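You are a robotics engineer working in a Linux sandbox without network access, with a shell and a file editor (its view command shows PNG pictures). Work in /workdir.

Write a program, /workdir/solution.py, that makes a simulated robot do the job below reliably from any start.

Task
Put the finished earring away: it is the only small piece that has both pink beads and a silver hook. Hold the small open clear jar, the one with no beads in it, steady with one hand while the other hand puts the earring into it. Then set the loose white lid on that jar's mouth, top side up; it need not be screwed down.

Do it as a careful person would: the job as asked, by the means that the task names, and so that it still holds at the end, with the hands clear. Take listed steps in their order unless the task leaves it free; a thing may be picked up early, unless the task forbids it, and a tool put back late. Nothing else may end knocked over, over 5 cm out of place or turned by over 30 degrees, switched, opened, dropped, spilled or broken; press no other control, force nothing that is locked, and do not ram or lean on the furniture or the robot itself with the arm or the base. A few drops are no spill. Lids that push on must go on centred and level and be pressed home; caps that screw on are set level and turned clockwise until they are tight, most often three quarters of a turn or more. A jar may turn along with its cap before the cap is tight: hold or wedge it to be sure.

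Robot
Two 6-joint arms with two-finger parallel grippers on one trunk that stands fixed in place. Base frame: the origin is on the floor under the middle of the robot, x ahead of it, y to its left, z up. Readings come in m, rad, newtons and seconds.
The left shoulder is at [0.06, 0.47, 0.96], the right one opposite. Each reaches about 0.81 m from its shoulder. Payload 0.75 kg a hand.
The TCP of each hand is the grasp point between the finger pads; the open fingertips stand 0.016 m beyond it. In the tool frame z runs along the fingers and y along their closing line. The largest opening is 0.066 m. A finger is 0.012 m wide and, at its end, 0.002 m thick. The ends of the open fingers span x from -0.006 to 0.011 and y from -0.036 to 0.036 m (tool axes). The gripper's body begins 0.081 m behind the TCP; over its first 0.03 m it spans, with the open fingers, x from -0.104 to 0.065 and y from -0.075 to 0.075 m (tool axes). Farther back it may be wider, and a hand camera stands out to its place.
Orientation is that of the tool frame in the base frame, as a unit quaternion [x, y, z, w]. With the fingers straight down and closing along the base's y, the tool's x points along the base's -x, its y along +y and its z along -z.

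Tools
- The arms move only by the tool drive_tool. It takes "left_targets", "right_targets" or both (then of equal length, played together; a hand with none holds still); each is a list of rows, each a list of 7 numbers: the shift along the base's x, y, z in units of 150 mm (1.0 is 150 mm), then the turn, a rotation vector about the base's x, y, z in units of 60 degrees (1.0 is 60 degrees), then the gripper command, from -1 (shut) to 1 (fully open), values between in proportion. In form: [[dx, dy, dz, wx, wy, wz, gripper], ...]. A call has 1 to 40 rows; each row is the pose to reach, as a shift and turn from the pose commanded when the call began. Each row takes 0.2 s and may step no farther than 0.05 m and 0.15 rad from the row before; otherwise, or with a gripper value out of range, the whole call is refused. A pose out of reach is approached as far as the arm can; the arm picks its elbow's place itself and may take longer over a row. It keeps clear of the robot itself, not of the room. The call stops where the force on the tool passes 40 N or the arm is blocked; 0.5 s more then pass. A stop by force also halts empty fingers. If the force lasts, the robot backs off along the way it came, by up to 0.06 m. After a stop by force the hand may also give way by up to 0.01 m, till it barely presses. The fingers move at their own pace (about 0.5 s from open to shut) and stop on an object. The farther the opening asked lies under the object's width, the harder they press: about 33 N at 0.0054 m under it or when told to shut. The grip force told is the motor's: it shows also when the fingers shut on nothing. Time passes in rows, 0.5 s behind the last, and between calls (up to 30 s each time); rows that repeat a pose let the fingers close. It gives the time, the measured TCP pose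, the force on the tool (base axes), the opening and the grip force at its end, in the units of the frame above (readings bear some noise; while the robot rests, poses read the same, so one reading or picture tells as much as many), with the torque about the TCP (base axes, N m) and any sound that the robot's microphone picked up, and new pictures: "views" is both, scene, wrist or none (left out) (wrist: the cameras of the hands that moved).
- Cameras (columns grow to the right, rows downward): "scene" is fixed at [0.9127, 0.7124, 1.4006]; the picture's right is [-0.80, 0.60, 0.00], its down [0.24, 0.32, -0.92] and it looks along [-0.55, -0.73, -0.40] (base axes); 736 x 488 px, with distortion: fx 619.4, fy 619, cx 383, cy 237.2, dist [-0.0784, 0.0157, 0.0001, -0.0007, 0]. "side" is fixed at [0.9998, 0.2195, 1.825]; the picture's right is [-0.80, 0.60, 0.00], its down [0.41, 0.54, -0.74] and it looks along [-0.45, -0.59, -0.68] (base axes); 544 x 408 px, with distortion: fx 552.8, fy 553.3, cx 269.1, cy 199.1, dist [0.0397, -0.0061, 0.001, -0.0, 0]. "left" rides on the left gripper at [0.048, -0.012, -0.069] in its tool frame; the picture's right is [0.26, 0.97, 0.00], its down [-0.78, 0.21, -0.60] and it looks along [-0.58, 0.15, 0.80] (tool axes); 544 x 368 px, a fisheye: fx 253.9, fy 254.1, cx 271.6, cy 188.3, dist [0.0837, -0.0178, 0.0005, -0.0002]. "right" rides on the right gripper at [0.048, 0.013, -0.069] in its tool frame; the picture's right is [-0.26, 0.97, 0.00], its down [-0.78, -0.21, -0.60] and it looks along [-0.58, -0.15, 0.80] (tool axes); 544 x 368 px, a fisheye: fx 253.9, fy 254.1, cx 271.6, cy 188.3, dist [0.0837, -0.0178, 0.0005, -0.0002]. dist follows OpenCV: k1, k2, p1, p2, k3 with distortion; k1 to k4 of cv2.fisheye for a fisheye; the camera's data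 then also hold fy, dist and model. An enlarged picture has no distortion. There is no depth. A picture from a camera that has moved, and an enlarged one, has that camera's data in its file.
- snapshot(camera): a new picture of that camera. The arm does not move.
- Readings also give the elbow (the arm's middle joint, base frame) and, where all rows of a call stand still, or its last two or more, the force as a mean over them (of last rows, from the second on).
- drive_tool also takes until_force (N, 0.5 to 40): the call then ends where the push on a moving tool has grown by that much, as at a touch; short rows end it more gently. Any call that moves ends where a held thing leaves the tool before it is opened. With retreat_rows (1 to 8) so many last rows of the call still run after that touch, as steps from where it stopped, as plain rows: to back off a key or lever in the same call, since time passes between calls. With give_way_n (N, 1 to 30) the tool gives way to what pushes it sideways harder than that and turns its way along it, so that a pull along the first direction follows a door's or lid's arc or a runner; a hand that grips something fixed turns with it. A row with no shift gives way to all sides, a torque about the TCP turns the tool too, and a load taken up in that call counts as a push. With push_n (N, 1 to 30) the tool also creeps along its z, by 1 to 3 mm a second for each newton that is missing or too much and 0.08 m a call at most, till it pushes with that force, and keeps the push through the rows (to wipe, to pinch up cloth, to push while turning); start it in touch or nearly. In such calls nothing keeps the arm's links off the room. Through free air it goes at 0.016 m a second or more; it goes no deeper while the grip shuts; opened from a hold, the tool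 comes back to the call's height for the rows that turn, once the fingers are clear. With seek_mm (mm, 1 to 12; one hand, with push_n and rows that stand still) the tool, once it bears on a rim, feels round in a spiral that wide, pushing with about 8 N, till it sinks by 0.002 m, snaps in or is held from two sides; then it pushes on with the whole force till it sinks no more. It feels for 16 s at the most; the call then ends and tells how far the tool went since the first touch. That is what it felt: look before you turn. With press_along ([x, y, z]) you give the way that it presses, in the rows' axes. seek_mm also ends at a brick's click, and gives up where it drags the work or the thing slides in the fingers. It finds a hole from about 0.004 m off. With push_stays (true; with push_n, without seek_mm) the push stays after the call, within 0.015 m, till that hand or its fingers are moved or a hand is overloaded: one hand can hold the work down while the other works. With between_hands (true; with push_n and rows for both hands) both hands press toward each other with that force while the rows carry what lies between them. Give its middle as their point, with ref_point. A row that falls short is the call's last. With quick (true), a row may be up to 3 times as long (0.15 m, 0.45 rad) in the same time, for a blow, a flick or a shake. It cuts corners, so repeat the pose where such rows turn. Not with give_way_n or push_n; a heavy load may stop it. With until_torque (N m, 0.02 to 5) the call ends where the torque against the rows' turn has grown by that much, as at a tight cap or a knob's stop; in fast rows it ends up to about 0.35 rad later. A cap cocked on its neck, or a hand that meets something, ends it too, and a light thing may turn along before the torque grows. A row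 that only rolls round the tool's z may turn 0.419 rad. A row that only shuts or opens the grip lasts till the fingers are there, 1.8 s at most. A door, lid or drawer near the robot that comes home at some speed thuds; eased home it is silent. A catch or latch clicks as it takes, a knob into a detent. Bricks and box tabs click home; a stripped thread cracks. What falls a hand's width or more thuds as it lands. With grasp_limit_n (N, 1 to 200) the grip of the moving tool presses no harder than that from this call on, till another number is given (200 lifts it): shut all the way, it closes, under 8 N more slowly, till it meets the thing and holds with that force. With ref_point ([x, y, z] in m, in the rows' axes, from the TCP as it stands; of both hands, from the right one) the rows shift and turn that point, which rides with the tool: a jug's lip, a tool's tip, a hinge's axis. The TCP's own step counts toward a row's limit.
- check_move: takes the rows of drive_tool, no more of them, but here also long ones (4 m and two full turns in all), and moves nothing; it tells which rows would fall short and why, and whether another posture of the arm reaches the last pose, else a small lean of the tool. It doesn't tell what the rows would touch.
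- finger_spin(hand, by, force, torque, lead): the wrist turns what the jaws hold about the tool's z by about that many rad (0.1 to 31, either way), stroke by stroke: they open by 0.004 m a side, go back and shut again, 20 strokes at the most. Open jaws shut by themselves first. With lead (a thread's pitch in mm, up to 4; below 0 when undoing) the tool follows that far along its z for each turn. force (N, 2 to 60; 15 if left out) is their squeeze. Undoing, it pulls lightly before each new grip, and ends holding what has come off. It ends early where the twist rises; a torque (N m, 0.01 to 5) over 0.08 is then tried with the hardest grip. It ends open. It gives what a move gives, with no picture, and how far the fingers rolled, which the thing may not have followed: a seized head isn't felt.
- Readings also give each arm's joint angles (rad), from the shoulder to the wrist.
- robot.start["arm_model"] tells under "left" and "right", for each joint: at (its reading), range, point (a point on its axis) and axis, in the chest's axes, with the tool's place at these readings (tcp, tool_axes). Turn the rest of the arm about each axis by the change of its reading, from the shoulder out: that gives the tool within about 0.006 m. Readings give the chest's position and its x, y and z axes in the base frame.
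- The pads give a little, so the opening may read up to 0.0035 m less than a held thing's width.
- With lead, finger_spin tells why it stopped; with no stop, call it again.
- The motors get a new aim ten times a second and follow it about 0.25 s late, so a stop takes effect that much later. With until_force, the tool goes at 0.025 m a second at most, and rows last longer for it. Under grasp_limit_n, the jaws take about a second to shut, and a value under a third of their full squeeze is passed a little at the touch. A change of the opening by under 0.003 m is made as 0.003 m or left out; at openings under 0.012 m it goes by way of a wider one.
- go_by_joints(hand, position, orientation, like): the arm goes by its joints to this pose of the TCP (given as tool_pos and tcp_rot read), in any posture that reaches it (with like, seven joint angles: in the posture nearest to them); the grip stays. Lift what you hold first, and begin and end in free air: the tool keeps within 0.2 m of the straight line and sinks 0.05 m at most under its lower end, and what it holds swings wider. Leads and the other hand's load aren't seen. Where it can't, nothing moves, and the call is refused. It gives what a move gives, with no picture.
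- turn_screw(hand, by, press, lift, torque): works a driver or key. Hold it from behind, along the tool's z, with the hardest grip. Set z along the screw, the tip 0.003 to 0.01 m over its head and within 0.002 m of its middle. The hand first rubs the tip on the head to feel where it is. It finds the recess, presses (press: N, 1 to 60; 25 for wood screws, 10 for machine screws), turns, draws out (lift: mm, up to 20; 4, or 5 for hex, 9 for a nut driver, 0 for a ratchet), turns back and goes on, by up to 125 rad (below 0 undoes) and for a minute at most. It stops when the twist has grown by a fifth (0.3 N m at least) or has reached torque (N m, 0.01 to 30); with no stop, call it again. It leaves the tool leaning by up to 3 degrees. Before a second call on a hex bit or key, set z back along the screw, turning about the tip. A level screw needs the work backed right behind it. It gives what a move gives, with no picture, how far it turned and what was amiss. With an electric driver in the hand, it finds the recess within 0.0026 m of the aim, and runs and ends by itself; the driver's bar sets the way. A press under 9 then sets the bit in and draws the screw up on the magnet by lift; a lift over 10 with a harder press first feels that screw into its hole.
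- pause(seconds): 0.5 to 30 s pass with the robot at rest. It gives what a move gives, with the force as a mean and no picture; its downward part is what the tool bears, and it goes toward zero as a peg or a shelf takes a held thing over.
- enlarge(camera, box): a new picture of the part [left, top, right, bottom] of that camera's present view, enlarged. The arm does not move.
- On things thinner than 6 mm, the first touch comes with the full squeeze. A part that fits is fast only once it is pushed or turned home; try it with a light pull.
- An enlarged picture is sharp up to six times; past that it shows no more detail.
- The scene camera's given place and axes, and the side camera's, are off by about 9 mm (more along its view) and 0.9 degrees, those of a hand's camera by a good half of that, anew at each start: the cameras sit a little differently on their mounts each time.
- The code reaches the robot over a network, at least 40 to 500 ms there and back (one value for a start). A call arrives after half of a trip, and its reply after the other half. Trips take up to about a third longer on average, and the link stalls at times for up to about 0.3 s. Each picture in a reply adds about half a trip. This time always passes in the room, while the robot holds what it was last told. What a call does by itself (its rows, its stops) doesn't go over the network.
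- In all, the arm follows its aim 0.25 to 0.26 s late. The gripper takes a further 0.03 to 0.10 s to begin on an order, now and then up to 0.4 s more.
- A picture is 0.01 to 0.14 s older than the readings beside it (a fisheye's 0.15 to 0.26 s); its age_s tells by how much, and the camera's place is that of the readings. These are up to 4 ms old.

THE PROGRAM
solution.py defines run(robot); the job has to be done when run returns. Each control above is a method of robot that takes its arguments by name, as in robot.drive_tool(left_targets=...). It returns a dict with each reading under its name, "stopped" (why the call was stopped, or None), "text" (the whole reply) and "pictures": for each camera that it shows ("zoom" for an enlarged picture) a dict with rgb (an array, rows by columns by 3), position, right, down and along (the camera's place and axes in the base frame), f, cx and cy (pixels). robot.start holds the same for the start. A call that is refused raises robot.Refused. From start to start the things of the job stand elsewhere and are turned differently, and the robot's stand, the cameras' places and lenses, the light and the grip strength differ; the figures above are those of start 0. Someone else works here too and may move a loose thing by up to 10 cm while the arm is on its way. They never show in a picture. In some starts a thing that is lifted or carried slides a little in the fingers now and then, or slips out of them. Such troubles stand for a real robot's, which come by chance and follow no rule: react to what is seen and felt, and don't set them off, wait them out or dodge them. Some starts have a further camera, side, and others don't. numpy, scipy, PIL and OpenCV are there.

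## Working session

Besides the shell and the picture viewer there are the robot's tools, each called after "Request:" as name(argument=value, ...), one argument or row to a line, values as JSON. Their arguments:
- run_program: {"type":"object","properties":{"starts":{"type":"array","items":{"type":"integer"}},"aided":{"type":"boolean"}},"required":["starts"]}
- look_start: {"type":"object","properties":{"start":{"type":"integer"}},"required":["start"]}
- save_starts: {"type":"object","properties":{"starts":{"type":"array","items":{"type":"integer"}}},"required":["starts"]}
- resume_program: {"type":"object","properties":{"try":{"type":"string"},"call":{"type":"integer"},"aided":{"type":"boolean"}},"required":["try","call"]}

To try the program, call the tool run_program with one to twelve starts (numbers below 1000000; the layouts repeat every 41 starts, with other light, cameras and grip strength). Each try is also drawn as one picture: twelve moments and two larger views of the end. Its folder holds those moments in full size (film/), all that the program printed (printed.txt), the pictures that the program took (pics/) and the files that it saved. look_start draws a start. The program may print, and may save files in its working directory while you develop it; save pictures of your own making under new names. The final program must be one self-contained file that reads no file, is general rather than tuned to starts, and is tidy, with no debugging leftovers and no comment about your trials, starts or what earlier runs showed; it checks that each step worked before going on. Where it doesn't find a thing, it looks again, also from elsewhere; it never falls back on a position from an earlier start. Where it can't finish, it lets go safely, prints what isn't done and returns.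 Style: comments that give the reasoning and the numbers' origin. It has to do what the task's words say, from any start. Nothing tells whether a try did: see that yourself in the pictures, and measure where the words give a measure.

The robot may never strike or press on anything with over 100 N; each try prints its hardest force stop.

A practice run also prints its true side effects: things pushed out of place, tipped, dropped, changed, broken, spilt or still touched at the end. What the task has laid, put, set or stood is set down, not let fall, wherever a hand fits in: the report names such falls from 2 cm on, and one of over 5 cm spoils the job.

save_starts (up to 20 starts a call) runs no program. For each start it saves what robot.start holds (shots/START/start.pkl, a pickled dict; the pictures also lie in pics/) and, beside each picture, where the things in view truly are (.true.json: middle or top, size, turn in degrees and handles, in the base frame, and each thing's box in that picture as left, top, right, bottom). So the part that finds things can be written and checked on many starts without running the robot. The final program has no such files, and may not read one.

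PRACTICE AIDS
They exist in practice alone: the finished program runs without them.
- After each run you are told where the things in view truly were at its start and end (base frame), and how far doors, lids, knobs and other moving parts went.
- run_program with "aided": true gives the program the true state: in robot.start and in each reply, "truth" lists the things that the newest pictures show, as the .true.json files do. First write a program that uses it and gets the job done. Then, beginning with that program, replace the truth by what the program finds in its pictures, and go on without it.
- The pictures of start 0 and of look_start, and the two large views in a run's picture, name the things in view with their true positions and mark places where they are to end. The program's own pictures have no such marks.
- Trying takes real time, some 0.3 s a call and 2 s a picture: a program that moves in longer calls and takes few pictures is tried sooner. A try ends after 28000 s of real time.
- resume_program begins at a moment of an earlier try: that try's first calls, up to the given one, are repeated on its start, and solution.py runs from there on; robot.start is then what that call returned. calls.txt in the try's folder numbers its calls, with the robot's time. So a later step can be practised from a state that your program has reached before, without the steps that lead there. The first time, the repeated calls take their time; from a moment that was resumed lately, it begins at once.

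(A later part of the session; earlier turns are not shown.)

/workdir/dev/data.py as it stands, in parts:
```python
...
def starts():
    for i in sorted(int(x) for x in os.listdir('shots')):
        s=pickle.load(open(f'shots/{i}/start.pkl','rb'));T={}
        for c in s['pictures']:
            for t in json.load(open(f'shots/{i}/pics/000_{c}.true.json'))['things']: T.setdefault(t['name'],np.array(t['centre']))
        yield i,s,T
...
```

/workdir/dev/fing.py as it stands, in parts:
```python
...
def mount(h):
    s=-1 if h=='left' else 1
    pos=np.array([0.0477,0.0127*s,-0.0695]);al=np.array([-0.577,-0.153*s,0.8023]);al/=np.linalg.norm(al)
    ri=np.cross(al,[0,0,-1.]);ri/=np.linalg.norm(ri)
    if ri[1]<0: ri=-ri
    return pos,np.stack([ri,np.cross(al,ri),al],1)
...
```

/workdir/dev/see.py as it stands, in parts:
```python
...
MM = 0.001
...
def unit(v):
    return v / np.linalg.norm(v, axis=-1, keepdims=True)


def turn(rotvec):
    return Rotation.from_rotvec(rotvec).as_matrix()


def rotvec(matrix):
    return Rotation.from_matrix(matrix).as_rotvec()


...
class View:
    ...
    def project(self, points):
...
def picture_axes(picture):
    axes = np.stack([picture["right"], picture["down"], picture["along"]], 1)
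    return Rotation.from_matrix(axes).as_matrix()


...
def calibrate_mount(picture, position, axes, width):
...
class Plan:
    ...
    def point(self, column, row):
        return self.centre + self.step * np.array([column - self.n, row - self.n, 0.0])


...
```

View /workdir/v/a.png

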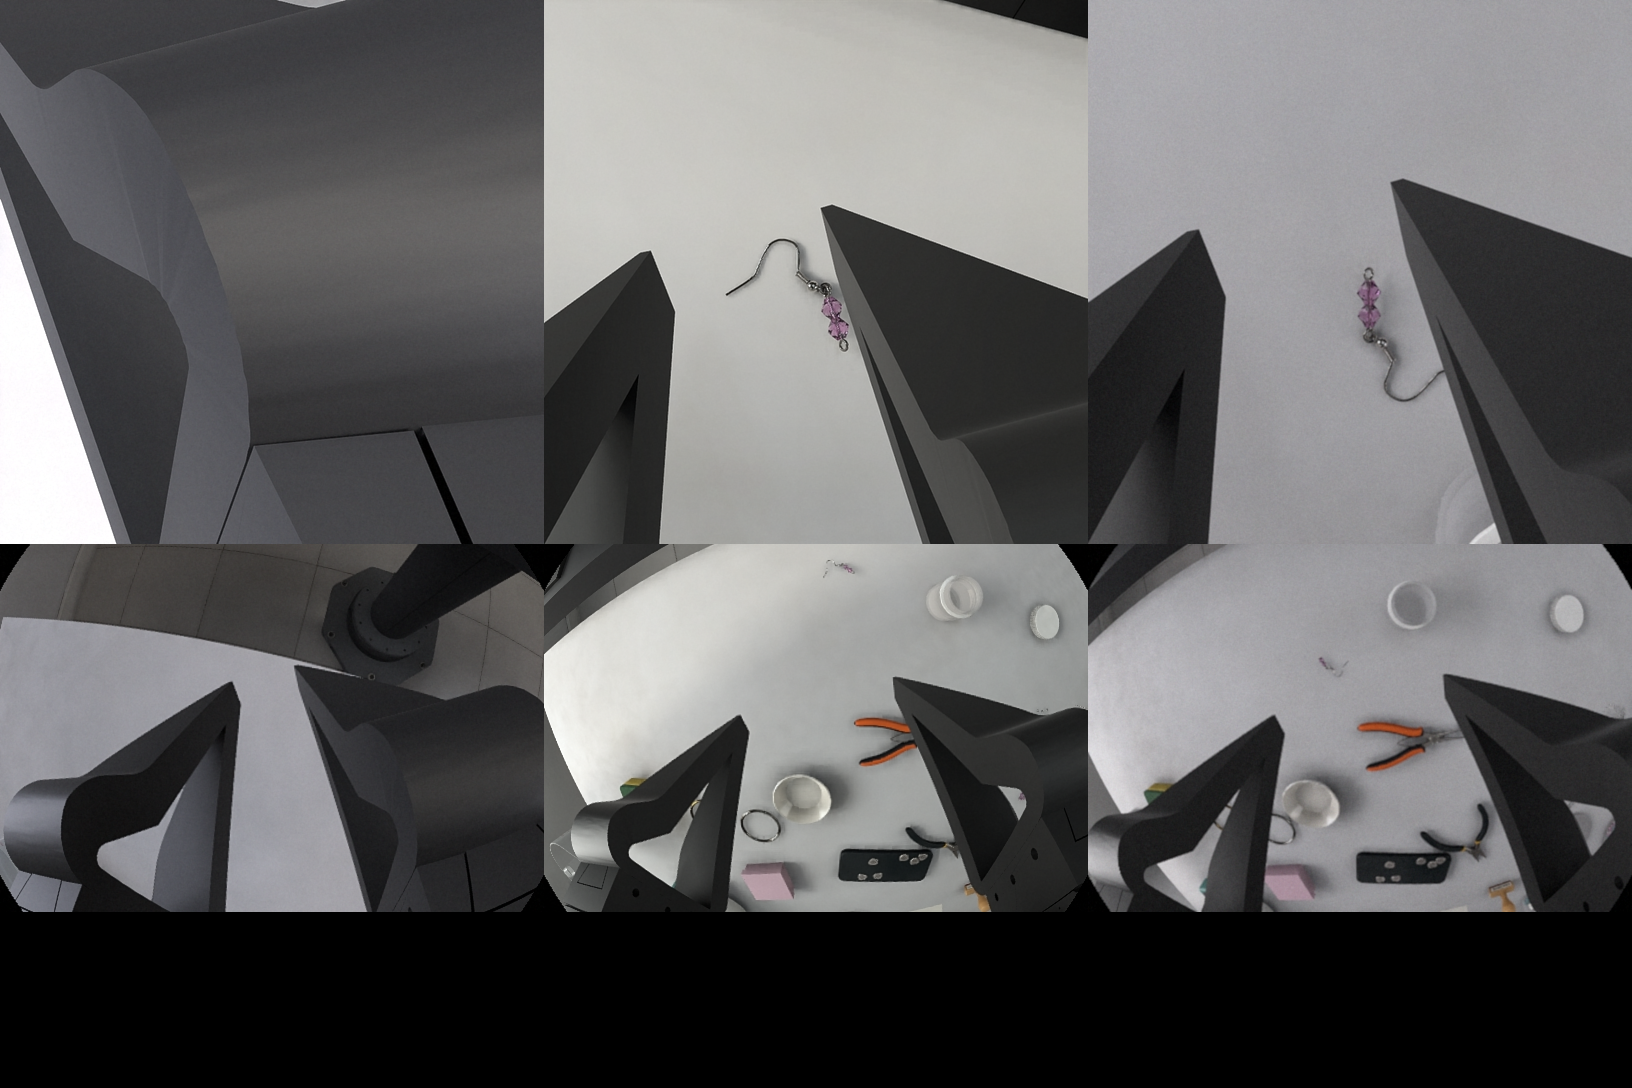

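```bash
cd /workdir && cat > dev/t7.py <<'E'
from data import *
for i,s,T in starts():
    if i in (0,3):
        for h in ('left','right'):
            m=s['arm_model'][h]
            print(i,h,'tcp',m['tcp'],m['tool_axes'],s[h+'_tool_pos'],s['chest position'])
            for j in range(7): print('  ',m['at'][j],m['range'][j],m['point'][j],m['axis'][j])
    if i<42: print(i,np.round(s['left_tool_pos'],2),np.round(s['right_tool_pos'],2),*[np.round(T[k][:2],2) if k in T else None for k in('spare bead jar','jar lid','bead drop')])
E
python dev/t7.py
```

```text
0 left tcp [0.3959, 0.4698, 0.0765] [[-1.0, -0.0012, 0.0098], [-0.0011, 1.0, 0.001], [-0.0098, 0.001, -1.0]] [0.3958, 0.4699, 1.0364] [0.0, -0.0001, 0.9601]
   0.00105 [-3.05433, 3.05433] [0.06, 0.47, -0.0481] [0.0, 0.0, -1.0]
   -0.06737 [-1.81514, 1.22173] [0.06, 0.47, 0.0] [0.0011, 1.0, 0.0]
   0.0 [0.0, 0.0] [0.06, 0.47, 0.0] [0.0, 0.0, 0.0]
   1.72875 [0.03491, 3.10669] [0.0992, 0.47, 0.3033] [0.0011, 1.0, 0.0]
   -0.00105 [-3.05433, 3.05433] [0.2984, 0.4697, 0.2853] [-0.9959, 0.0011, 0.0904]
   1.49086 [-1.8326, 2.19911] [0.398, 0.4696, 0.2762] [0.0012, 1.0, 0.001]
   0.00157 [-3.05433, 3.05433] [0.3969, 0.4697, 0.1715] [0.0106, -0.001, 0.9999]
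0 right tcp [0.3017, -0.4001, 0.1133] [[-1.0, -0.0033, 0.0065], [-0.0033, 1.0, -0.0017], [-0.0065, -0.0017, -1.0]] [0.3015, -0.4002, 1.0733] [0.0, -0.0001, 0.9601]
   0.28135 [-3.05433, 3.05433] [0.06, -0.47, -0.048] [0.0, 0.0, 1.0]
   -0.34941 [-1.81514, 1.22173] [0.06, -0.47, 0.0] [-0.2776, 0.9607, 0.0]
   0.0 [0.0, 0.0] [0.06, -0.47, 0.0] [0.0, 0.0, 0.0]
   1.88426 [0.03491, 3.10669] [0.0151, -0.483, 0.3023] [-0.2776, 0.9607, 0.0]
   0.00035 [-3.05433, 3.05433] [0.2071, -0.4275, 0.3095] [0.9601, 0.2775, 0.036]
   1.61426 [-1.8326, 2.19911] [0.3031, -0.3997, 0.3131] [-0.2777, 0.9607, 0.0004]
   0.27733 [-3.05433, 3.05433] [0.3023, -0.3999, 0.2083] [-0.0073, -0.0017, -1.0]
0 [0.4  0.47 1.04] [ 0.3  -0.4   1.07] [ 0.46 -0.6 ] [ 0.64 -0.54] None
1 [0.35 0.05 1.  ] [ 0.31 -0.17  1.12] [ 0.4  -0.11] [0.48 0.12] [ 0.49 -0.2 ]
2 [0.33 0.13 1.  ] [ 0.33 -0.13  1.  ] [ 0.47 -0.03] [0.43 0.17] [ 0.52 -0.18]
3 left tcp [0.3404, 0.0977, 0.0432] [[-1.0, 0.0013, 0.0083], [0.0014, 0.9999, 0.0117], [-0.0083, 0.0117, -0.9999]] [0.3404, 0.0978, 1.0034] [-0.0001, 0.0001, 0.9598]
   0.92537 [-3.05433, 3.05433] [0.06, 0.47, -0.048] [0.0, 0.0, -1.0]
   0.39026 [-1.81514, 1.22173] [0.06, 0.47, 0.0] [0.7988, 0.6015, 0.0]
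   0.0 [0.0, 0.0] [0.06, 0.47, 0.0] [0.0, 0.0, 0.0]
   1.22016 [0.03491, 3.10669] [0.1618, 0.3348, 0.2548] [0.7988, 0.6015, 0.0]
   0.00035 [-3.05433, 3.05433] [0.282, 0.1752, 0.2468] [-0.6011, 0.7982, 0.0397]
   1.54584 [-1.8326, 2.19911] [0.3421, 0.0954, 0.2429] [0.7988, 0.6016, -0.0003]
   0.92328 [-3.05433, 3.05433] [0.3412, 0.0966, 0.1381] [0.0091, -0.0117, 0.9999]
3 right tcp [0.3706, -0.2632, 0.078] [[-1.0, 0.0034, 0.008], [0.0033, 1.0, -0.0064], [-0.008, -0.0064, -0.9999]] [0.3705, -0.2632, 1.0382] [-0.0001, 0.0001, 0.9598]
   0.58783 [-3.05433, 3.05433] [0.06, -0.47, -0.0481] [0.0, 0.0, 1.0]
   0.05463 [-1.81514, 1.22173] [0.06, -0.47, 0.0] [-0.5545, 0.8322, 0.0]
   0.0 [0.0, 0.0] [0.06, -0.47, 0.0] [0.0, 0.0, 0.0]
   1.57813 [0.03491, 3.10669] [0.1231, -0.4279, 0.2963] [-0.5545, 0.8322, 0.0]
   -0.00052 [-3.05433, 3.05433] [0.2892, -0.3172, 0.2839] [0.8306, 0.5535, -0.062]
   1.51966 [-1.8326, 2.19911] [0.3723, -0.2619, 0.2777] [-0.5545, 0.8322, -0.0005]
   0.59044 [-3.05433, 3.05433] [0.3714, -0.2626, 0.173] [-0.0088, -0.0064, -0.9999]
3 [0.34 0.1  1.  ] [ 0.37 -0.26  1.04] [ 0.44 -0.08] [0.38 0.12] [ 0.41 -0.17]
4 [0.26 0.13 1.08] [ 0.28 -0.06  1.04] [ 0.35 -0.02] [0.38 0.22] [0.41 0.01]
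5 [0.36 0.22 1.07] [ 0.34 -0.09  1.  ] [0.48 0.1 ] [0.53 0.17] [ 0.43 -0.14]
6 [0.31 0.17 1.11] [ 0.33 -0.12  1.  ] [0.38 0.07] [0.38 0.17] [ 0.38 -0.07]
7 [0.33 0.14 1.03] [ 0.33 -0.12  1.05] [0.34 0.02] [0.38 0.17] [ 0.28 -0.08]
8 [0.33 0.12 1.  ] [ 0.3  -0.19  1.09] [ 0.32 -0.08] [0.43 0.07] [ 0.5  -0.11]
9 [0.36 0.22 1.05] [ 0.27 -0.1   1.08] [0.36 0.06] [0.38 0.17] [ 0.29 -0.1 ]
10 [0.35 0.04 1.03] [ 0.36 -0.21  1.05] [ 0.45 -0.12] [0.48 0.12] [ 0.51 -0.22]
11 [0.3  0.19 1.09] [ 0.27 -0.11  1.08] [0.32 0.05] [0.38 0.12] [ 0.35 -0.08]
12 [0.27 0.12 1.08] [ 0.34 -0.11  1.04] [0.35 0.04] [0.38 0.12] [ 0.33 -0.04]
13 [0.33 0.13 1.  ] [ 0.32 -0.14  1.04] [ 0.42 -0.06] [0.43 0.17] [ 0.44 -0.16]
14 [0.35 0.07 1.03] [ 0.34 -0.25  1.08] [ 0.43 -0.08] [0.43 0.17] [ 0.39 -0.23]
15 [0.37 0.2  1.03] [ 0.34 -0.11  1.  ] [0.36 0.06] [0.43 0.12] [ 0.4 -0.1]
16 [0.35 0.06 1.  ] [ 0.28 -0.21  1.12] [ 0.35 -0.08] [0.38 0.12] [ 0.38 -0.18]
17 [0.34 0.24 1.05] [ 0.34 -0.08  1.  ] [0.38 0.09] [0.43 0.17] [ 0.45 -0.19]
18 [0.28 0.06 1.06] [ 0.26 -0.13  1.09] [ 0.44 -0.06] [0.38 0.07] [ 0.35 -0.18]
19 [0.26 0.12 1.08] [ 0.34 -0.09  1.  ] [0.34 0.01] [0.38 0.12] [ 0.33 -0.05]
20 [0.3  0.18 1.11] [ 0.34 -0.09  1.  ] [0.47 0.03] [0.38 0.12] [ 0.46 -0.08]
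21 [0.35 0.23 1.08] [ 0.34 -0.09  1.  ] [0.46 0.11] [0.48 0.22] [ 0.38 -0.07]
22 [0.28 0.06 1.06] [ 0.31 -0.17  1.08] [ 0.48 -0.09] [0.43 0.17] [ 0.4  -0.14]
23 [0.33 0.12 1.  ] [ 0.31 -0.17  1.12] [ 0.48 -0.08] [0.43 0.12] [ 0.4  -0.06]
24 [0.35 0.24 1.1 ] [ 0.29 -0.04  1.06] [0.45 0.09] [0.38 0.17] [ 0.35 -0.02]
25 [0.34 0.11 1.  ] [ 0.35 -0.23  1.05] [ 0.34 -0.03] [0.43 0.07] [ 0.49 -0.12]
26 [0.34 0.1  1.  ] [ 0.34 -0.24  1.08] [ 0.44 -0.08] [0.38 0.07] [ 0.37 -0.1 ]
27 [0.35 0.07 1.03] [ 0.34 -0.24  1.09] [ 0.48 -0.12] [0.43 0.07] [ 0.49 -0.17]
28 [0.34 0.1  1.03] [ 0.27 -0.12  1.09] [ 0.48 -0.03] [0.43 0.17] None
29 [0.27 0.1  1.08] [ 0.28 -0.08  1.06] [0.34 0.02] [0.43 0.17] [ 0.39 -0.16]
30 [0.35 0.06 1.03] [ 0.34 -0.24  1.06] [ 0.38 -0.13] [0.38 0.07] [ 0.43 -0.16]
31 [0.26 0.12 1.1 ] [ 0.37 -0.2   1.  ] [ 0.47 -0.06] [0.43 0.12] [ 0.41 -0.05]
32 [0.34 0.1  1.  ] [ 0.33 -0.13  1.  ] [0.51 0.01] [0.43 0.07] [ 0.3 -0.2]
33 [0.33 0.13 1.04] [ 0.39 -0.23  1.05] [0.32 0.01] [0.38 0.12] [ 0.31 -0.21]
34 [0.35 0.08 1.04] [ 0.34 -0.24  1.07] [ 0.42 -0.09] [0.48 0.12] [ 0.49 -0.06]
35 [0.35 0.23 1.03] [ 0.34 -0.1   1.04] [0.36 0.06] [0.43 0.07] [ 0.42 -0.1 ]
36 [0.35 0.23 1.07] [ 0.33 -0.13  1.06] [0.51 0.06] [0.48 0.22] [ 0.41 -0.14]
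37 [0.33 0.14 1.  ] [ 0.33 -0.14  1.  ] [ 0.51 -0.06] [0.48 0.12] [ 0.39 -0.15]
38 [0.34 0.1  1.  ] [ 0.32 -0.14  1.  ] [ 0.35 -0.02] [0.43 0.07] [ 0.35 -0.13]
39 [0.28 0.08 1.06] [ 0.31 -0.17  1.11] [ 0.38 -0.08] [0.38 0.12] [ 0.32 -0.16]
40 [0.27 0.12 1.08] [ 0.34 -0.09  1.04] [0.31 0.03] [0.43 0.17] [ 0.46 -0.06]
41 [ 0.29 -0.02  1.  ] [ 0.26 -0.39  1.07] [ 0.46 -0.6 ] [ 0.64 -0.54] None
```

```bash
cd /workdir && cat > dev/arm.py <<'E'
from see import *

DEG = np.pi / 180
SLACK = np.array([3.5, 20, 7, 3, 5, 3]) * 0.001
LIMITS = np.array([[-3.05, 0.153, 0.05, -3.05, 0.15, -3.05], [3.05, 3.19, 2.91, 3.05, 2.2, 3.05]])


def about(axis, angle):
    c, s = np.cos(angle), np.sin(angle)
    i, j = (axis + 1) % 3, (axis + 2) % 3
    matrix = np.eye(3)
    matrix[i, i], matrix[i, j], matrix[j, i], matrix[j, j] = c, -s, s, c
    return matrix


def stance(facing, lean=0.0):
    """Tool axes with the camera's side (+x) toward the azimuth `facing`; the hand leans to that side by `lean`."""
    return about(2, facing) @ about(1, lean) @ np.diag([1.0, -1.0, -1.0])


class Arm:
    def __init__(self, robot, side):
        self.robot, self.side = robot, side
        model = robot.start["arm_model"][side]
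        shoulder, elbow, wrist = (np.array(model["point"][k]) for k in (1, 3, 5))
        self.shoulder = shoulder + robot.start["chest position"]
        self.upper, self.fore, self.hand = map(np.linalg.norm, (elbow - shoulder, wrist - elbow, model["tcp"] - wrist))
        self.read(robot.start)
        self.aim = self.position, self.axes
        self.lag = np.array([-SLACK, SLACK])
        self.opening = self.width
        picture = robot.start["pictures"][side]
        self.mount = calibrate_mount(picture, self.axes.T @ (picture["position"] - self.position), self.axes.T @ picture_axes(picture), self.width)

    def read(self, reply):
        self.reply = reply
        self.position = np.array(reply[self.side + "_tool_pos"])
        self.axes = Rotation.from_quat(reply[self.side + "_tcp_rot"]).as_matrix()
        self.width = reply[self.side + "_gripper_width"]
        self.q = self.joints(self.position, self.axes)

    def joints(self, position, axes):
        wrist = position - self.hand * axes[:, 2] - self.shoulder
        span = np.linalg.norm(wrist)
        swing, rise = np.arctan2(wrist[1], wrist[0]), np.arcsin(wrist[2] / span)
        upper, fore = (np.arccos(min(1, (a * a + span * span - b * b) / (2 * a * span)))
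                       for a, b in ((self.upper, self.fore), (self.fore, self.upper)))
        m = (about(2, swing) @ about(1, np.pi / 2 - rise + fore)).T @ axes
        return np.array([swing, rise + upper, upper + fore, np.arctan2(m[1, 2], m[0, 2]), np.arccos(np.clip(m[2, 2], -1, 1)), np.arctan2(m[2, 1], -m[2, 0])])

    def pose(self, q):
        upper, fore = (about(2, q[0]) @ about(1, np.pi / 2 - rise) for rise in (q[1], q[1] - q[2]))
        axes = fore @ about(2, q[3]) @ about(1, q[4]) @ about(2, q[5])
        return self.shoulder + self.upper * upper[:, 2] + self.fore * fore[:, 2] + self.hand * axes[:, 2], axes

    def margin(self, position, axes):
        q = self.joints(position, axes)
        return min((q - LIMITS[0]).min(), (LIMITS[1] - q).min())

    def drive(self, poses, **options):
        """Plays the poses as rows; True if all were reached."""
        path = [self.aim]
        for position, axes in poses:
            shift, twist = position - path[-1][0], rotvec(axes @ path[-1][1].T)
            count = int(max(np.linalg.norm(shift) / 0.045, np.linalg.norm(twist) / 0.14)) + 1
            path += [(position - k / count * shift, turn(-k / count * twist) @ axes) for k in range(count - 1, -1, -1)]
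        grip = float(np.clip(self.opening / 0.033 - 1, -1, 1))
        for first in range(1, len(path), 40):
            part = path[first:first + 40]
            rows = [[*map(float, (p - self.aim[0]) / 0.15), *map(float, rotvec(a @ self.aim[1].T) / (60 * DEG)), grip] for p, a in part]
            self.read(self.robot.drive_tool(**{self.side + "_targets": rows}, **options))
            self.aim = part[-1]
            short = any("out of reach" in key for key in self.reply)
            if self.reply["stopped"] or short:
                print("STOP", self.side, self.reply["text"][:600])
                self.aim = self.pose(self.q + self.lag.mean(0))
                return False
        return True

    def follow(self, path, learn=True, rest=True, **options):
        """path: joint positions."""
        start, before = self.q, self.q
        way = np.zeros(6)
        aims = []
        for q in path:
            moving = np.abs(q - before) > 0.0008
            way = np.where(moving, np.sign(q - before), way)
            before = np.where(moving, q, before)
            aims.append(q + self.lag.mean(0) + way * (self.lag[1] - self.lag[0]) / 2)
        peak = aims[-1]
        aims += [peak] * 2 + ([path[-1] + self.lag.mean(0)] if rest else [])
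        if not self.drive([self.pose(q) for q in aims], **options):
            return False
        if learn:
            far = min(1.0, np.abs(path[-1] - start)[:3].max() / 0.1)
            for j in np.nonzero(way)[0]:
                k = int(way[j] > 0)
                miss = path[-1][j] - self.q[j]
                self.lag[k, j] += miss
                self.lag[1 - k, j] += far * miss
            half = np.clip((self.lag[1] - self.lag[0]) / 2, 0.3 * SLACK, 2 * SLACK)
            self.lag = np.where(way > 0, [self.lag[1] - 2 * half, self.lag[1]], [self.lag[0], self.lag[0] + 2 * half])
        return True

    def line(self, position, axes=None, step=0.02, **options):
        axes = self.axes if axes is None else axes
        shift, twist = position - self.position, rotvec(axes @ self.axes.T)
        count = int(max(np.linalg.norm(shift) / step, np.linalg.norm(twist) / 0.1)) + 1
        parts = np.r_[np.arange(1, count), count - 0.3, count] / count
        return self.follow([self.joints(self.position + s * shift, turn(s * twist) @ self.axes) for s in parts], **options)

    def swing(self, position, axes, **options):
        goal = self.joints(position, axes)
        count = int(np.abs((goal - self.q) / [0.05, 0.06, 0.08, 0.12, 0.12, 0.12]).max()) + 1
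        parts = np.r_[np.arange(1, count), count - 0.3, count] / count
        return self.follow([self.q + s * (goal - self.q) for s in parts], **options)

    def grip(self, opening, force=None, **options):
        self.opening = opening
        if force:
            options["grasp_limit_n"] = force
        self.drive([self.aim] * 4, **options)

    def view(self, picture=None):
        picture = picture or self.robot.snapshot(camera=self.side)["pictures"][self.side]
        return View(picture, self.position + self.axes @ self.mount[0], self.axes @ self.mount[1])

    def close_view(self, point, radius):
        """An enlarged picture round a point."""
        wide = self.view(self.robot.start["pictures"][self.side])
        size = np.array(wide.rgb.shape[1::-1])
        half = np.clip(radius / np.linalg.norm(point - wide.position) * wide.f[0], 40, 130)
        middle = np.clip(wide.project(point), half, size - half)
        box = [int(v) for v in np.r_[middle - half, middle + half]]
        return self.view(self.robot.enlarge(camera=self.side, box=box)["pictures"]["zoom"])
E
cat > solution.py <<'E'
import sys; sys.path.insert(0,'/workdir/dev')
from arm import *
np.set_printoptions(precision=1,suppress=True,linewidth=200)
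def run(robot):
    L=Arm(robot,'left');A=Arm(robot,'right')
    L.swing(np.array([0.33,0.35,1.05]),stance(np.pi))
    rng=np.random.default_rng(1)
    for base,R in (([0.42,-0.10,0.88],stance(-120*DEG,-25*DEG)),([0.48,0.08,0.88],stance(-126*DEG,32*DEG))):
        base=np.array(base)
        A.swing(base,R);print('swing',(A.position-base)*1000,(A.q-A.joints(base,R))*1000)
        p=base
        for size in (0,20,0,3,0,2,2,1,1,1,30,0,0):
            p=p+unit(rng.normal(size=3))*size*MM
            t=A.reply['t']
            A.line(p,R,step=0.01);print(size,(A.position-p)*1000,(A.q-A.joints(p,R))*1000,A.lag.mean(0)*1000,(A.lag[1]-A.lag[0])*500,round(A.reply['t']-t,1))
        A.read(robot.pause(seconds=10));print('pause',(A.position-p)*1000)
E
```

```text
(no output)
```

Request:
run_program(
  starts=[3],
)

```text
start 3: the program ran to its end; ended at 70 s after 31 calls; force stops 0; side effects: none; picture: runs/008_start3/film.png
truly, at the start (base frame, m): spare bead jar middle [0.442, -0.079, 0.789], turned 125.0 degrees; bead earring middle [0.407, -0.15, 0.761], turned 1.0 degrees; jar lid middle [0.38, 0.12, 0.766], turned -90.0 degrees; bead drop middle [0.41, -0.166, 0.763], turned to -60.6 degrees (shut -125.0, open 125.0); ear hook middle [0.542, 0.155, 0.761], turned -35.0 degrees; ear hook middle [0.555, 0.076, 0.761], turned -29.0 degrees; sorting dish middle [0.55, -0.25, 0.772], turned -90.0 degrees; bead link middle [0.572, 0.063, 0.763], turned 66.0 degrees; ear hook middle [0.57, 0.045, 0.761], turned -92.0 degrees; round-nose pliers handle middle [0.482, -0.105, 0.766], turned to -0.0 degrees (shut 0.0, open 15.0); ear hook middle [0.571, 0.02, 0.761], turned 9.0 degrees; ear hook middle [0.57, 0.019, 0.761], turned -166.0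 degrees; round-nose pliers middle [0.507, -0.101, 0.766], turned -90.0 degrees; ear hook middle [0.587, 0.141, 0.761], turned -1.0 degrees; steel bangle middle [0.6, -0.335, 0.762], turned -90.0 degrees; bead link middle [0.631, 0.096, 0.763], turned 101.0 degrees
truly, at the end (base frame, m): spare bead jar middle [0.442, -0.079, 0.789], turned 125.0 degrees; bead earring middle [0.407, -0.15, 0.761], turned 1.0 degrees; jar lid middle [0.38, 0.12, 0.766], turned -90.0 degrees; bead drop middle [0.41, -0.166, 0.763], turned to -60.6 degrees (shut -125.0, open 125.0); round-nose pliers handle middle [0.482, -0.105, 0.766], turned to -0.0 degrees (shut 0.0, open 15.0); sorting dish middle [0.55, -0.25, 0.772], turned -90.0 degrees; sorting dish middle [0.53, 0.33, 0.772], turned -90.0 degrees; round-nose pliers middle [0.507, -0.101, 0.766], turned -90.0 degrees; kitchen scale tare button middle [0.474, 0.565, 0.779], slid to -0.0 (shut 0.0, open 0.002); brass bangle middle [0.57, -0.42, 0.762], turned -90.0 degrees; head pin middle [0.555, 0.216, 0.761], turned -161.0 degrees; sorting dish middle [0.61, 0.42, 0.772], turned -90.0 degrees; ear hook middle [0.542, 0.155, 0.761], turned -35.0 degrees; ear hook middle [0.587, 0.141, 0.761], turned -1.0 degrees
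truly, parts that move: bead drop turns from -125 (shut) to 125 (open) degrees: -60.6 at the start, -60.6 to -60.6 on the way, -60.6 at the end; round-nose pliers handle turns from 0 (shut) to 15 (open) degrees: -0 at the start, -0 to -0 on the way, -0 at the end; kitchen scale tare button slides from 0 (shut) to 2 (open) mm: -0 at the start, -0 to -0 on the way, -0 at the end; flat-nose pliers handle turns from 0 (shut) to 24 (open) degrees: -0 at the start, -0 to -0 on the way, -0 at the end
right_elbow: 
1 [-267.2 -348.1  -37.1] [ -35.8  726.3 1391.8  -16.8  313.3  -96.5] [    6.  -1076.4 -2258.1  -102.4  1135.8  -130.3] [ 3.9 34.1 14.   1.9 10.   0.9] 1.1
STOP right t: 56.9
left_tool_pos: [0.3301, 0.3493, 1.0556]
left_tcp_rot: [0.0, 1.0, -0.007, 0.001]
left_force: [-0.2, -1.2, 0.5]
left_wrist_torque: [0.0, -0.04, -0.02]
left_gripper_width: 0.0659
left_grasp_force: 0.1
left_joint angles: [0.412, -0.213, 0.0, 1.819, 0.012, 1.531, 0.41]
left_elbow: [0.0549, 0.4718, 1.266]
right_tool_pos: [0.2132, -0.2879, 0.8402]
right_tcp_rot: [-0.472, 0.856, -0.064, -0.199]
right_force: [1.4, 2.7, -3.7]
right_wrist_torque: [-0.05, 0.04, 0.04]
right_gripper_width: 0.0659
right_grasp_force: 0.1
right_joint angles: [0.857, 0.194, 0.0, 2.203, 0.017, 1.168, -0.162]
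right_elbow:
30 [-273.1 -376.6  -30. ] [ -58.1  941.7 1790.1    1.3  130.9 -129.8] [    6.  -1076.4 -2258.1  -102.4  1135.8  -130.3] [ 3.9 34.1 14.   1.9 10.   0.9] 1.3
STOP right t: 58.0
left_tool_pos: [0.3301, 0.3493, 1.0556]
left_tcp_rot: [0.0, 1.0, -0.007, 0.001]
left_force: [0.5, 0.3, 0.0]
left_wrist_torque: [-0.01, -0.04, 0.03]
left_gripper_width: 0.0659
left_grasp_force: 0.2
left_joint angles: [0.412, -0.213, 0.0, 1.819, 0.012, 1.531, 0.41]
left_elbow: [0.0549, 0.4718, 1.266]
right_tool_pos: [0.2132, -0.2879, 0.8402]
right_tcp_rot: [-0.472, 0.856, -0.064, -0.199]
right_force: [2.8, 3.2, -4.4]
right_wrist_torque: [-0.04, -0.04, 0.01]
right_gripper_width: 0.0659
right_grasp_force: 0.0
right_joint angles: [0.859, 0.194, 0.0, 2.203, 0.017, 1.168, -0.162]
right_elbow:
0 [-273.1 -376.6  -30. ] [ -58.1  941.7 1790.1    1.3  130.9 -129.8] [    6.  -1076.4 -2258.1  -102.4  1135.8  -130.3] [ 3.9 34.1 14.   1.9 10.   0.9] 1.1
STOP right t: 59.3
left_tool_pos: [0.3301, 0.3493, 1.0556]
left_tcp_rot: [0.0, 1.0, -0.007, 0.001]
left_force: [-0.2, 0.6, 0.4]
left_wrist_torque: [0.01, -0.03, 0.0]
left_gripper_width: 0.0659
left_grasp_force: 0.1
left_joint angles: [0.412, -0.213, 0.0, 1.819, 0.012, 1.531, 0.41]
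left_elbow: [0.0549, 0.4718, 1.266]
right_tool_pos: [0.2132, -0.2878, 0.8403]
right_tcp_rot: [-0.472, 0.856, -0.064, -0.199]
right_force: [2.0, 1.8, -2.8]
right_wrist_torque: [-0.04, -0.04, 0.04]
right_gripper_width: 0.0659
right_grasp_force: 0.1
right_joint angles: [0.859, 0.194, 0.0, 2.203, 0.017, 1.168, -0.162]
right_elbow: 
0 [-273.1 -376.5  -29.9] [ -57.9  941.8 1789.7    1.4  131.4 -129.7] [    6.  -1076.4 -2258.1  -102.4  1135.8  -130.3] [ 3.9 34.1 14.   1.9 10.   0.9] 1.3
pause [-273.2 -376.3  -29.6]
```

```bash
cd /workdir && grep -v -E '^(left_|right_)' runs/008_start3/printed.txt | head -40; head -c 1500 runs/008_start3/calls.txt
```

```text
swing [ -2.7  -2.7 -15.7] [ -4.3  29.  116.7  18.1 -63.    6.8]
0 [-1.9 -1.3  2.4] [  0.6  49.3  90.7   4.2 -40.3   7. ] [   3.7  -78.3 -207.3  -22.2  103.3  -13.8] [ 3.5 20.   7.   3.   5.   3. ] 2.2
20 [-1.5 -2.6 -6.1] [ -1.2  47.7 119.4   3.6 -59.6   7.2] [   4.5 -111.9 -319.7  -24.8  157.8  -18.9] [ 3.9 34.1 14.   1.9 10.   0.9] 2.2
0 [-3.7 -5.   0.2] [  -1.2  117.5  233.4    6.8 -114.5   13.4] [   5.7 -229.5 -553.1  -31.6  272.3  -32.3] [ 3.9 34.1 14.   1.9 10.   0.9] 2.0
3 [-18.2 -17.2  -4.2] [   2.4  283.6  570.    20.6 -288.2   35. ] [    5.7  -513.1 -1123.1   -52.1   560.5   -67.2] [ 3.9 34.1 14.   1.9 10.   0.9] 2.0
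0 [-66.  -67.2 -17.2] [  -0.3  563.3 1135.    50.3 -575.4   63. ] [    6.  -1076.4 -2258.1  -102.4  1135.8  -130.3] [ 3.9 34.1 14.   1.9 10.   0.9] 2.3
STOP right t: 23.5
2 [-193.7 -199.2  -49.2] [   -5.8   990.3  2001.7   111.9 -1008.9    59.8] [    6.  -1076.4 -2258.1  -102.4  1135.8  -130.3] [ 3.9 34.1 14.   1.9 10.   0.9] 3.1
STOP right t: 24.7
2 [-192.  -198.7  -49. ] [   -7.3   990.8  2002.4   111.1 -1009.2    58. ] [    6.  -1076.4 -2258.1  -102.4  1135.8  -130.3] [ 3.9 34.1 14.   1.9 10.   0.9] 1.2
STOP right t: 25.9
1 [-191.9 -199.5  -49.6] [   -8.1   990.1  2002.6   110.8 -1010.3    57. ] [    6.  -1076.4 -2258.1  -102.4  1135.8  -130.3] [ 3.9 34.1 14.   1.9 10.   0.9] 1.2
STOP right t: 27.1
1 [-191.2 -199.   -49.5] [   -8.2   992.   2004.5   110.2 -1012.5    58.1] [    6.  -1076.4 -2258.1  -102.4  1135.8  -130.3] [ 3.9 34.1 14.   1.9 10.   0.9] 1.2
STOP right t: 28.2
1 [-190.4 -199.4  -49.8] [   -9.7   991.5  2004.4   109.5 -1013.1    56.4] [    6.  -1076.4 -2258.1  -102.4  1135.8  -130.3] [ 3.9 34.1 14.   1.9 10.   0.9] 1.1
STOP right t: 29.4
30 [-216.7 -185.7  -45.1] [  38.5 1001.3 2004.7  132.8 -998.7  112.3] [    6.  -1076.4 -2258.1  -102.4  1135.8  -130.3] [ 3.9 34.1 14.   1.9 10.   0.9] 1.2
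STOP right t: 30.7
0 [-216.7 -185.7  -45. ] [  38.5 1001.6 2004.6  132.8 -998.3  112.3] [    6.  -1076.4 -2258.1  -102.4  1135.8  -130.3] [ 3.9 34.1 14.   1.9 10.   0.9] 1.3
STOP right t: 31.9
0 [-216.6 -185.7  -44.7] [  38.3 1002.2 2004.2  132.7 -997.2  112.2] [    6.  -1076.4 -2258.1  -102.4  1135.8  -130.3] [ 3.9 34.1 14.   1.9 10.   0.9] 1.2
pause [-216.6 -185.6  -44. ]
STOP right t: 44.0
swing [-266.7 -368.1  -40.4] [ -57.9  821.7 1592.3   -0.7  213.1 -127.4]
STOP right t: 45.1
0 [-266.7 -368.1  -40.4] [ -57.9  821.7 1592.3   -0.7  213.1 -127.4] [    6.  -1076.4 -2258.1  -102.4  1135.8  -130.3] [ 3.9 34.1 14.   1.9 10.   0.9] 1.1
STOP right t: 46.4
20 [-265.2 -348.2  -38.2] [ -38.1  716.3 1379.   -16.3  318.6  -98.7] [    6.  -1076.4 -2258.1  -102.4  1135.8  -130.3] [ 3.9 34.1 14.   1.9 10.   0.9] 1.3
STOP right t: 47.5
0 [-265.2 -348.2  -38.1] [ -38.1  716.6 1378.9  -16.3  318.9  -98.7] [    6.  -1076.4 -2258.1  -102.4  1135.8  -130.3] [ 3.9 34.1 14.   1.9 10.   0.9] 1.1
STOP right t: 48.6
3 [-266.8 -350.6  -39. ] [ -38.5  731.9 1411.5  -15.5  301.8 -100. ] [    6.  -1076.4 -2258.1  -102.4  1135.8  -130.3] [ 3.9 34.1 14.   1.9 10.   0.9] 1.1
STOP right t: 49.9
0 [-266.8 -350.6  -38.9] [ -38.5  732.2 1411.4  -15.5  302.1 -100. ] [    6.  -1076.4 -2258.1  -102.4  1135.8  -130.3] [ 3.9 34.1 14.   1.9 10.   0.9] 1.3
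STOP right t: 51.1
2 [-267.7 -349.2  -39.9] [ -35.7  729.2 1408.9  -17.4  301.6  -96.4] [    6.  -1076.4 -2258.1  -102.4  1135.8  -130.3] [ 3.9 34.1 14.   1.9 10.   0.9] 1.2
STOP right t: 52.2
2 [-267.7 -347.2  -39.4] [ -33.6  720.9 1391.3  -19.2  310.8  -93.2] [    6.  -1076.4 -2258.1  -102.4  1135.8  -130.3] [ 3.9 34.1 14.   1.9 10.   0.9] 1.1
STOP right t: 53.4
1 3.9 s drive_tool
2 9.7 s drive_tool
3 11.9 s drive_tool
4 14.1 s drive_tool
5 16.1 s drive_tool
6 18.1 s drive_tool
7 20.4 s drive_tool
8 23.5 s drive_tool
9 24.7 s drive_tool
10 25.9 s drive_tool
11 27.1 s drive_tool
12 28.2 s drive_tool
13 29.4 s drive_tool
14 30.7 s drive_tool
15 31.9 s drive_tool
16 42.8 s pause
17 44.0 s drive_tool
18 45.1 s drive_tool
19 46.4 s drive_tool
20 47.5 s drive_tool
21 48.6 s drive_tool
22 49.9 s drive_tool
23 51.1 s drive_tool
24 52.2 s drive_tool
25 53.4 s drive_tool
26 54.5 s drive_tool
27 55.6 s drive_tool
28 56.9 s drive_tool
29 58.0 s drive_tool
30 59.3 s drive_tool
31 70.2 s pause
```

```bash
cd /workdir && python - <<'E'
import re
s=open('dev/arm.py').read()
s=s.replace("""[self.lag[0], self.lag[0] + 2 * half])
""","""[self.lag[0], self.lag[0] + 2 * half])
            self.lag = np.clip(self.lag, -0.08, 0.08)
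""")
s=s.replace("""print("STOP", self.side, self.reply["text"][:600])""","""print("STOP", self.side, self.reply["stopped"], [(k, v) for k, v in self.reply.items() if "reach" in k])""")
s=s.replace("[[-3.05, 0.153, 0.05,","[[-3.05, 0.153, 0.2,")
s=s.replace("""        start, before = self.q, self.q
""","""        start, before = self.q, self.q
        assert (path[-1] > LIMITS[0]).all() and (path[-1] < LIMITS[1]).all(), path[-1]
""")
open('dev/arm.py','w').write(s)
E
cat > solution.py <<'E'
import sys; sys.path.insert(0,'/workdir/dev')
from arm import *
np.set_printoptions(precision=1,suppress=True,linewidth=200)
def run(robot):
    L=Arm(robot,'left');A=Arm(robot,'right')
    L.swing(np.array([0.33,0.35,1.05]),stance(np.pi))
    rng=np.random.default_rng(1)
    for base,R in (([0.38,-0.17,0.88],stance(-100*DEG,-25*DEG)),([0.46,0.06,0.88],stance(-126*DEG,35*DEG))):
        base=np.array(base)
        A.swing(base,R);print('swing',(A.position-base)*1000,(A.q-A.joints(base,R))*1000,A.q*1000,np.array(A.reply['right_joint angles'])*1000)
        p=base
        for size in (0,15,0,3,0,2,2,1,1,1,20,0,0):
            p=p+unit(rng.normal(size=3))*size*MM
            t=A.reply['t']
            A.line(p,R,step=0.01);print(size,(A.position-p)*1000,(A.q-A.joints(p,R))*1000,A.lag.mean(0)*1000,(A.lag[1]-A.lag[0])*500)
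        A.read(robot.pause(seconds=10));print('pause',(A.position-p)*1000)
E
```

```text
(no output)
```

Request:
run_program(
  starts=[3],
)

```text
start 3: the program ran to its end; ended at 89 s after 31 calls; force stops 0; side effects: none; picture: runs/009_start3/film.png
truly, at the start (base frame, m): spare bead jar middle [0.442, -0.079, 0.789], turned 125.0 degrees; bead earring middle [0.407, -0.15, 0.761], turned 1.0 degrees; jar lid middle [0.38, 0.12, 0.766], turned -90.0 degrees; bead drop middle [0.41, -0.166, 0.763], turned to -60.6 degrees (shut -125.0, open 125.0); ear hook middle [0.542, 0.155, 0.761], turned -35.0 degrees; ear hook middle [0.555, 0.076, 0.761], turned -29.0 degrees; sorting dish middle [0.55, -0.25, 0.772], turned -90.0 degrees; bead link middle [0.572, 0.063, 0.763], turned 66.0 degrees; ear hook middle [0.57, 0.045, 0.761], turned -92.0 degrees; round-nose pliers handle middle [0.482, -0.105, 0.766], turned to -0.0 degrees (shut 0.0, open 15.0); ear hook middle [0.571, 0.02, 0.761], turned 9.0 degrees; ear hook middle [0.57, 0.019, 0.761], turned -166.0 degrees; round-nose pliers middle [0.507, -0.101, 0.766], turned -90.0 degrees; ear hook middle [0.587, 0.141, 0.761], turned -1.0 degrees; steel bangle middle [0.6, -0.335, 0.762], turned -90.0 degrees; bead link middle [0.631, 0.096, 0.763], turned 101.0 degrees
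truly, at the end (base frame, m): spare bead jar middle [0.442, -0.079, 0.789], turned 125.0 degrees; bead earring middle [0.407, -0.15, 0.761], turned 1.0 degrees; jar lid middle [0.38, 0.12, 0.766], turned -90.0 degrees; ear hook middle [0.555, 0.076, 0.761], turned -29.0 degrees; ear hook middle [0.571, 0.05, 0.761], turned -5.0 degrees; bead link middle [0.572, 0.063, 0.763], turned 66.0 degrees; ear hook middle [0.57, 0.045, 0.761], turned -92.0 degrees; ear hook middle [0.571, 0.02, 0.761], turned 9.0 degrees; ear hook middle [0.57, 0.019, 0.761], turned -166.0 degrees; ear hook middle [0.542, 0.155, 0.761], turned -35.0 degrees; ear hook middle [0.587, 0.141, 0.761], turned -1.0 degrees; round-nose pliers handle middle [0.482, -0.105, 0.766], turned to -0.0 degrees (shut 0.0, open 15.0); bead link middle [0.628, 0.109, 0.763], turned 145.0 degrees; bead link middle [0.631, 0.096, 0.763], turned 101.0 degrees; bead link middle [0.636, 0.086, 0.763], turned 51.0 degrees; round-nose pliers middle [0.507, -0.101, 0.766], turned -90.0 degrees
truly, parts that move: bead drop turns from -125 (shut) to 125 (open) degrees: -60.6 at the start, -60.6 to -60.6 on the way, -60.6 at the end; round-nose pliers handle turns from 0 (shut) to 15 (open) degrees: -0 at the start, -0 to -0 on the way, -0 at the end; kitchen scale tare button slides from 0 (shut) to 2 (open) mm: -0 at the start, -0 to -0 on the way, -0 at the end; flat-nose pliers handle turns from 0 (shut) to 24 (open) degrees: -0 at the start, -0 to -0 on the way, -0 at the end
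 3.5]
1 [0.2 0.6 0.2] [-0.1  1.4  0.3  1.3 -3.1 -0.7] [  7.3  13.1  -5.3 -16.3  -6.   11.9] [ 2.2 21.   7.9  2.6  9.6  3.5]
1 [0.7 0.9 0.4] [ 0.1 -1.1 -4.2  0.  -0.3  2.1] [  7.3  13.7  -3.1 -16.3  -6.   10.9] [ 2.2 21.5  9.9  2.6  9.6  2.5]
1 [-0.2  0.3 -1. ] [ 1.2 -2.4 -0.3 -1.  -0.9  2.7] [  6.6  15.   -2.9 -16.3  -5.5  10.9] [ 1.6 22.6 10.1  2.6 10.   2.5]
20 [0.2 1.2 0.9] [-0.4  1.7 -2.2  4.  -2.1  4. ] [  6.9  13.8  -1.4 -19.1  -4.    8.1] [ 1.5 23.2  9.4  3.8  9.4  3.8]
0 [-1.4 -2.3 -0.7] [ 0.5 -0.1  5.9 -3.8  5.6  0.8] [  6.9  13.8  -4.4 -17.2  -6.9   7.7] [ 1.5 23.1  6.5  2.   6.6  4.2]
0 [1.1 1.6 1. ] [-0.8 -1.  -7.4  2.8 -0.2 -2.4] [  6.9  13.8  -0.5 -18.9  -6.8   7.7] [ 1.5 23.1  3.1  0.9  6.5  4.2]
pause [1.1 1.1 1. ]
swing [-3.7  1.  -7.8] [  5.3  -5.4  15.1   1.  -16.7  -4.8] [925.5 551.  833.8  20.8 681.3 -38.2] [ 925.  824.    0. 1031.   21.  681.  -40.]
0 [ 1.1 -1.9  0. ] [-3.5  1.9  2.4  2.2  2.6 -9.2] [  4.7  18.2 -17.  -21.1   8.4  19.8] [ 1.  22.3  4.1  1.8  5.4  6. ]
15 [0.3 1.9 2.6] [ -0.8  -0.9  -8.9  11.7   3.2 -13.2] [  5.5  19.1  -8.3 -32.6   5.2  32.8] [ 1.  22.3  4.3  1.6  5.5  5.7]
0 [ 0.  -1.1 -0.4] [  1.6   3.9   9.1 -14.5  -7.2  17. ] [  3.9  17.  -15.2 -18.8   9.1  20.6] [ 1.1 20.6  2.1  0.9  2.2  0.9]
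3 [-1.4 -1.   0.7] [-0.5  7.5 11.9  6.7 -4.6  0.2] [  4.4  12.  -23.  -25.5  12.2  20.5] [ 1.1 23.1  6.2  0.9  3.8  1. ]
0 [-0.9 -1.8  0.4] [-1.1  4.7  4.7  1.9  7.  -5.7] [  4.4   9.4 -25.6 -26.5   7.4  20.5] [ 1.1 25.2  8.2  1.7  1.5  1. ]
2 [ 1.2  1.3 -2.1] [ -0.4  -9.8 -11.3   0.8   2.   -5.3] [  4.8  14.5 -19.8 -27.    6.4  23.2] [ 1.1 20.4  2.8  1.4  2.5  3.5]
2 [ 1.5  2.2 -1.3] [  0.4 -12.4 -18.8  -1.    6.6  -1.4] [  4.5  22.2  -8.2 -26.3   2.3  24. ] [ 1.2 25.2 10.   1.8  5.   4.1]
1 [ 0.6 -0.7  3.1] [-0.6  8.6  8.5 -3.6 -8.   2.6] [  4.5  17.1 -13.2 -24.2   7.1  22.5] [ 1.2 21.7  6.5  3.2  1.7  3. ]
1 [ 0.3 -0.7 -0.3] [-0.6  1.2  3.1 -1.8 -1.8  2.4] [  4.9  16.4 -14.8 -23.2   8.   22.5] [ 1.5 22.2  7.9  4.1  2.5  3. ]
1 [-0.5 -1.7 -0.2] [-0.8  3.6  5.4 -1.7  3.5  1.4] [  5.3  14.5 -17.7 -22.3   5.6  21.8] [ 1.9 23.9 10.5  4.9  1.5  3.7]
20 [0.6 1.2 1.2] [ 0.6 -1.4 -4.9 -1.  -1.8  5.1] [  4.7  15.9 -12.8 -21.3   7.4  16.7] [ 1.9 23.9 10.5  4.9  1.5  3.7]
0 [-1.5 -0.1 -1.8] [ 0.6  0.3  5.3  6.1 -1.6 -9.3] [  4.7  15.8 -15.6 -24.5   8.2  23.2] [ 1.9 23.8  7.9  2.   2.2  0.9]
0 [1.2 1.7 5.2] [ -0.3   1.4 -12.1   2.3   5.6  -0.3] [  4.7  15.8  -9.2 -25.7   3.4  23.4] [ 1.9 23.8  2.2  3.1  1.5  1. ]
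pause [1.2 0.6 3.6]
```

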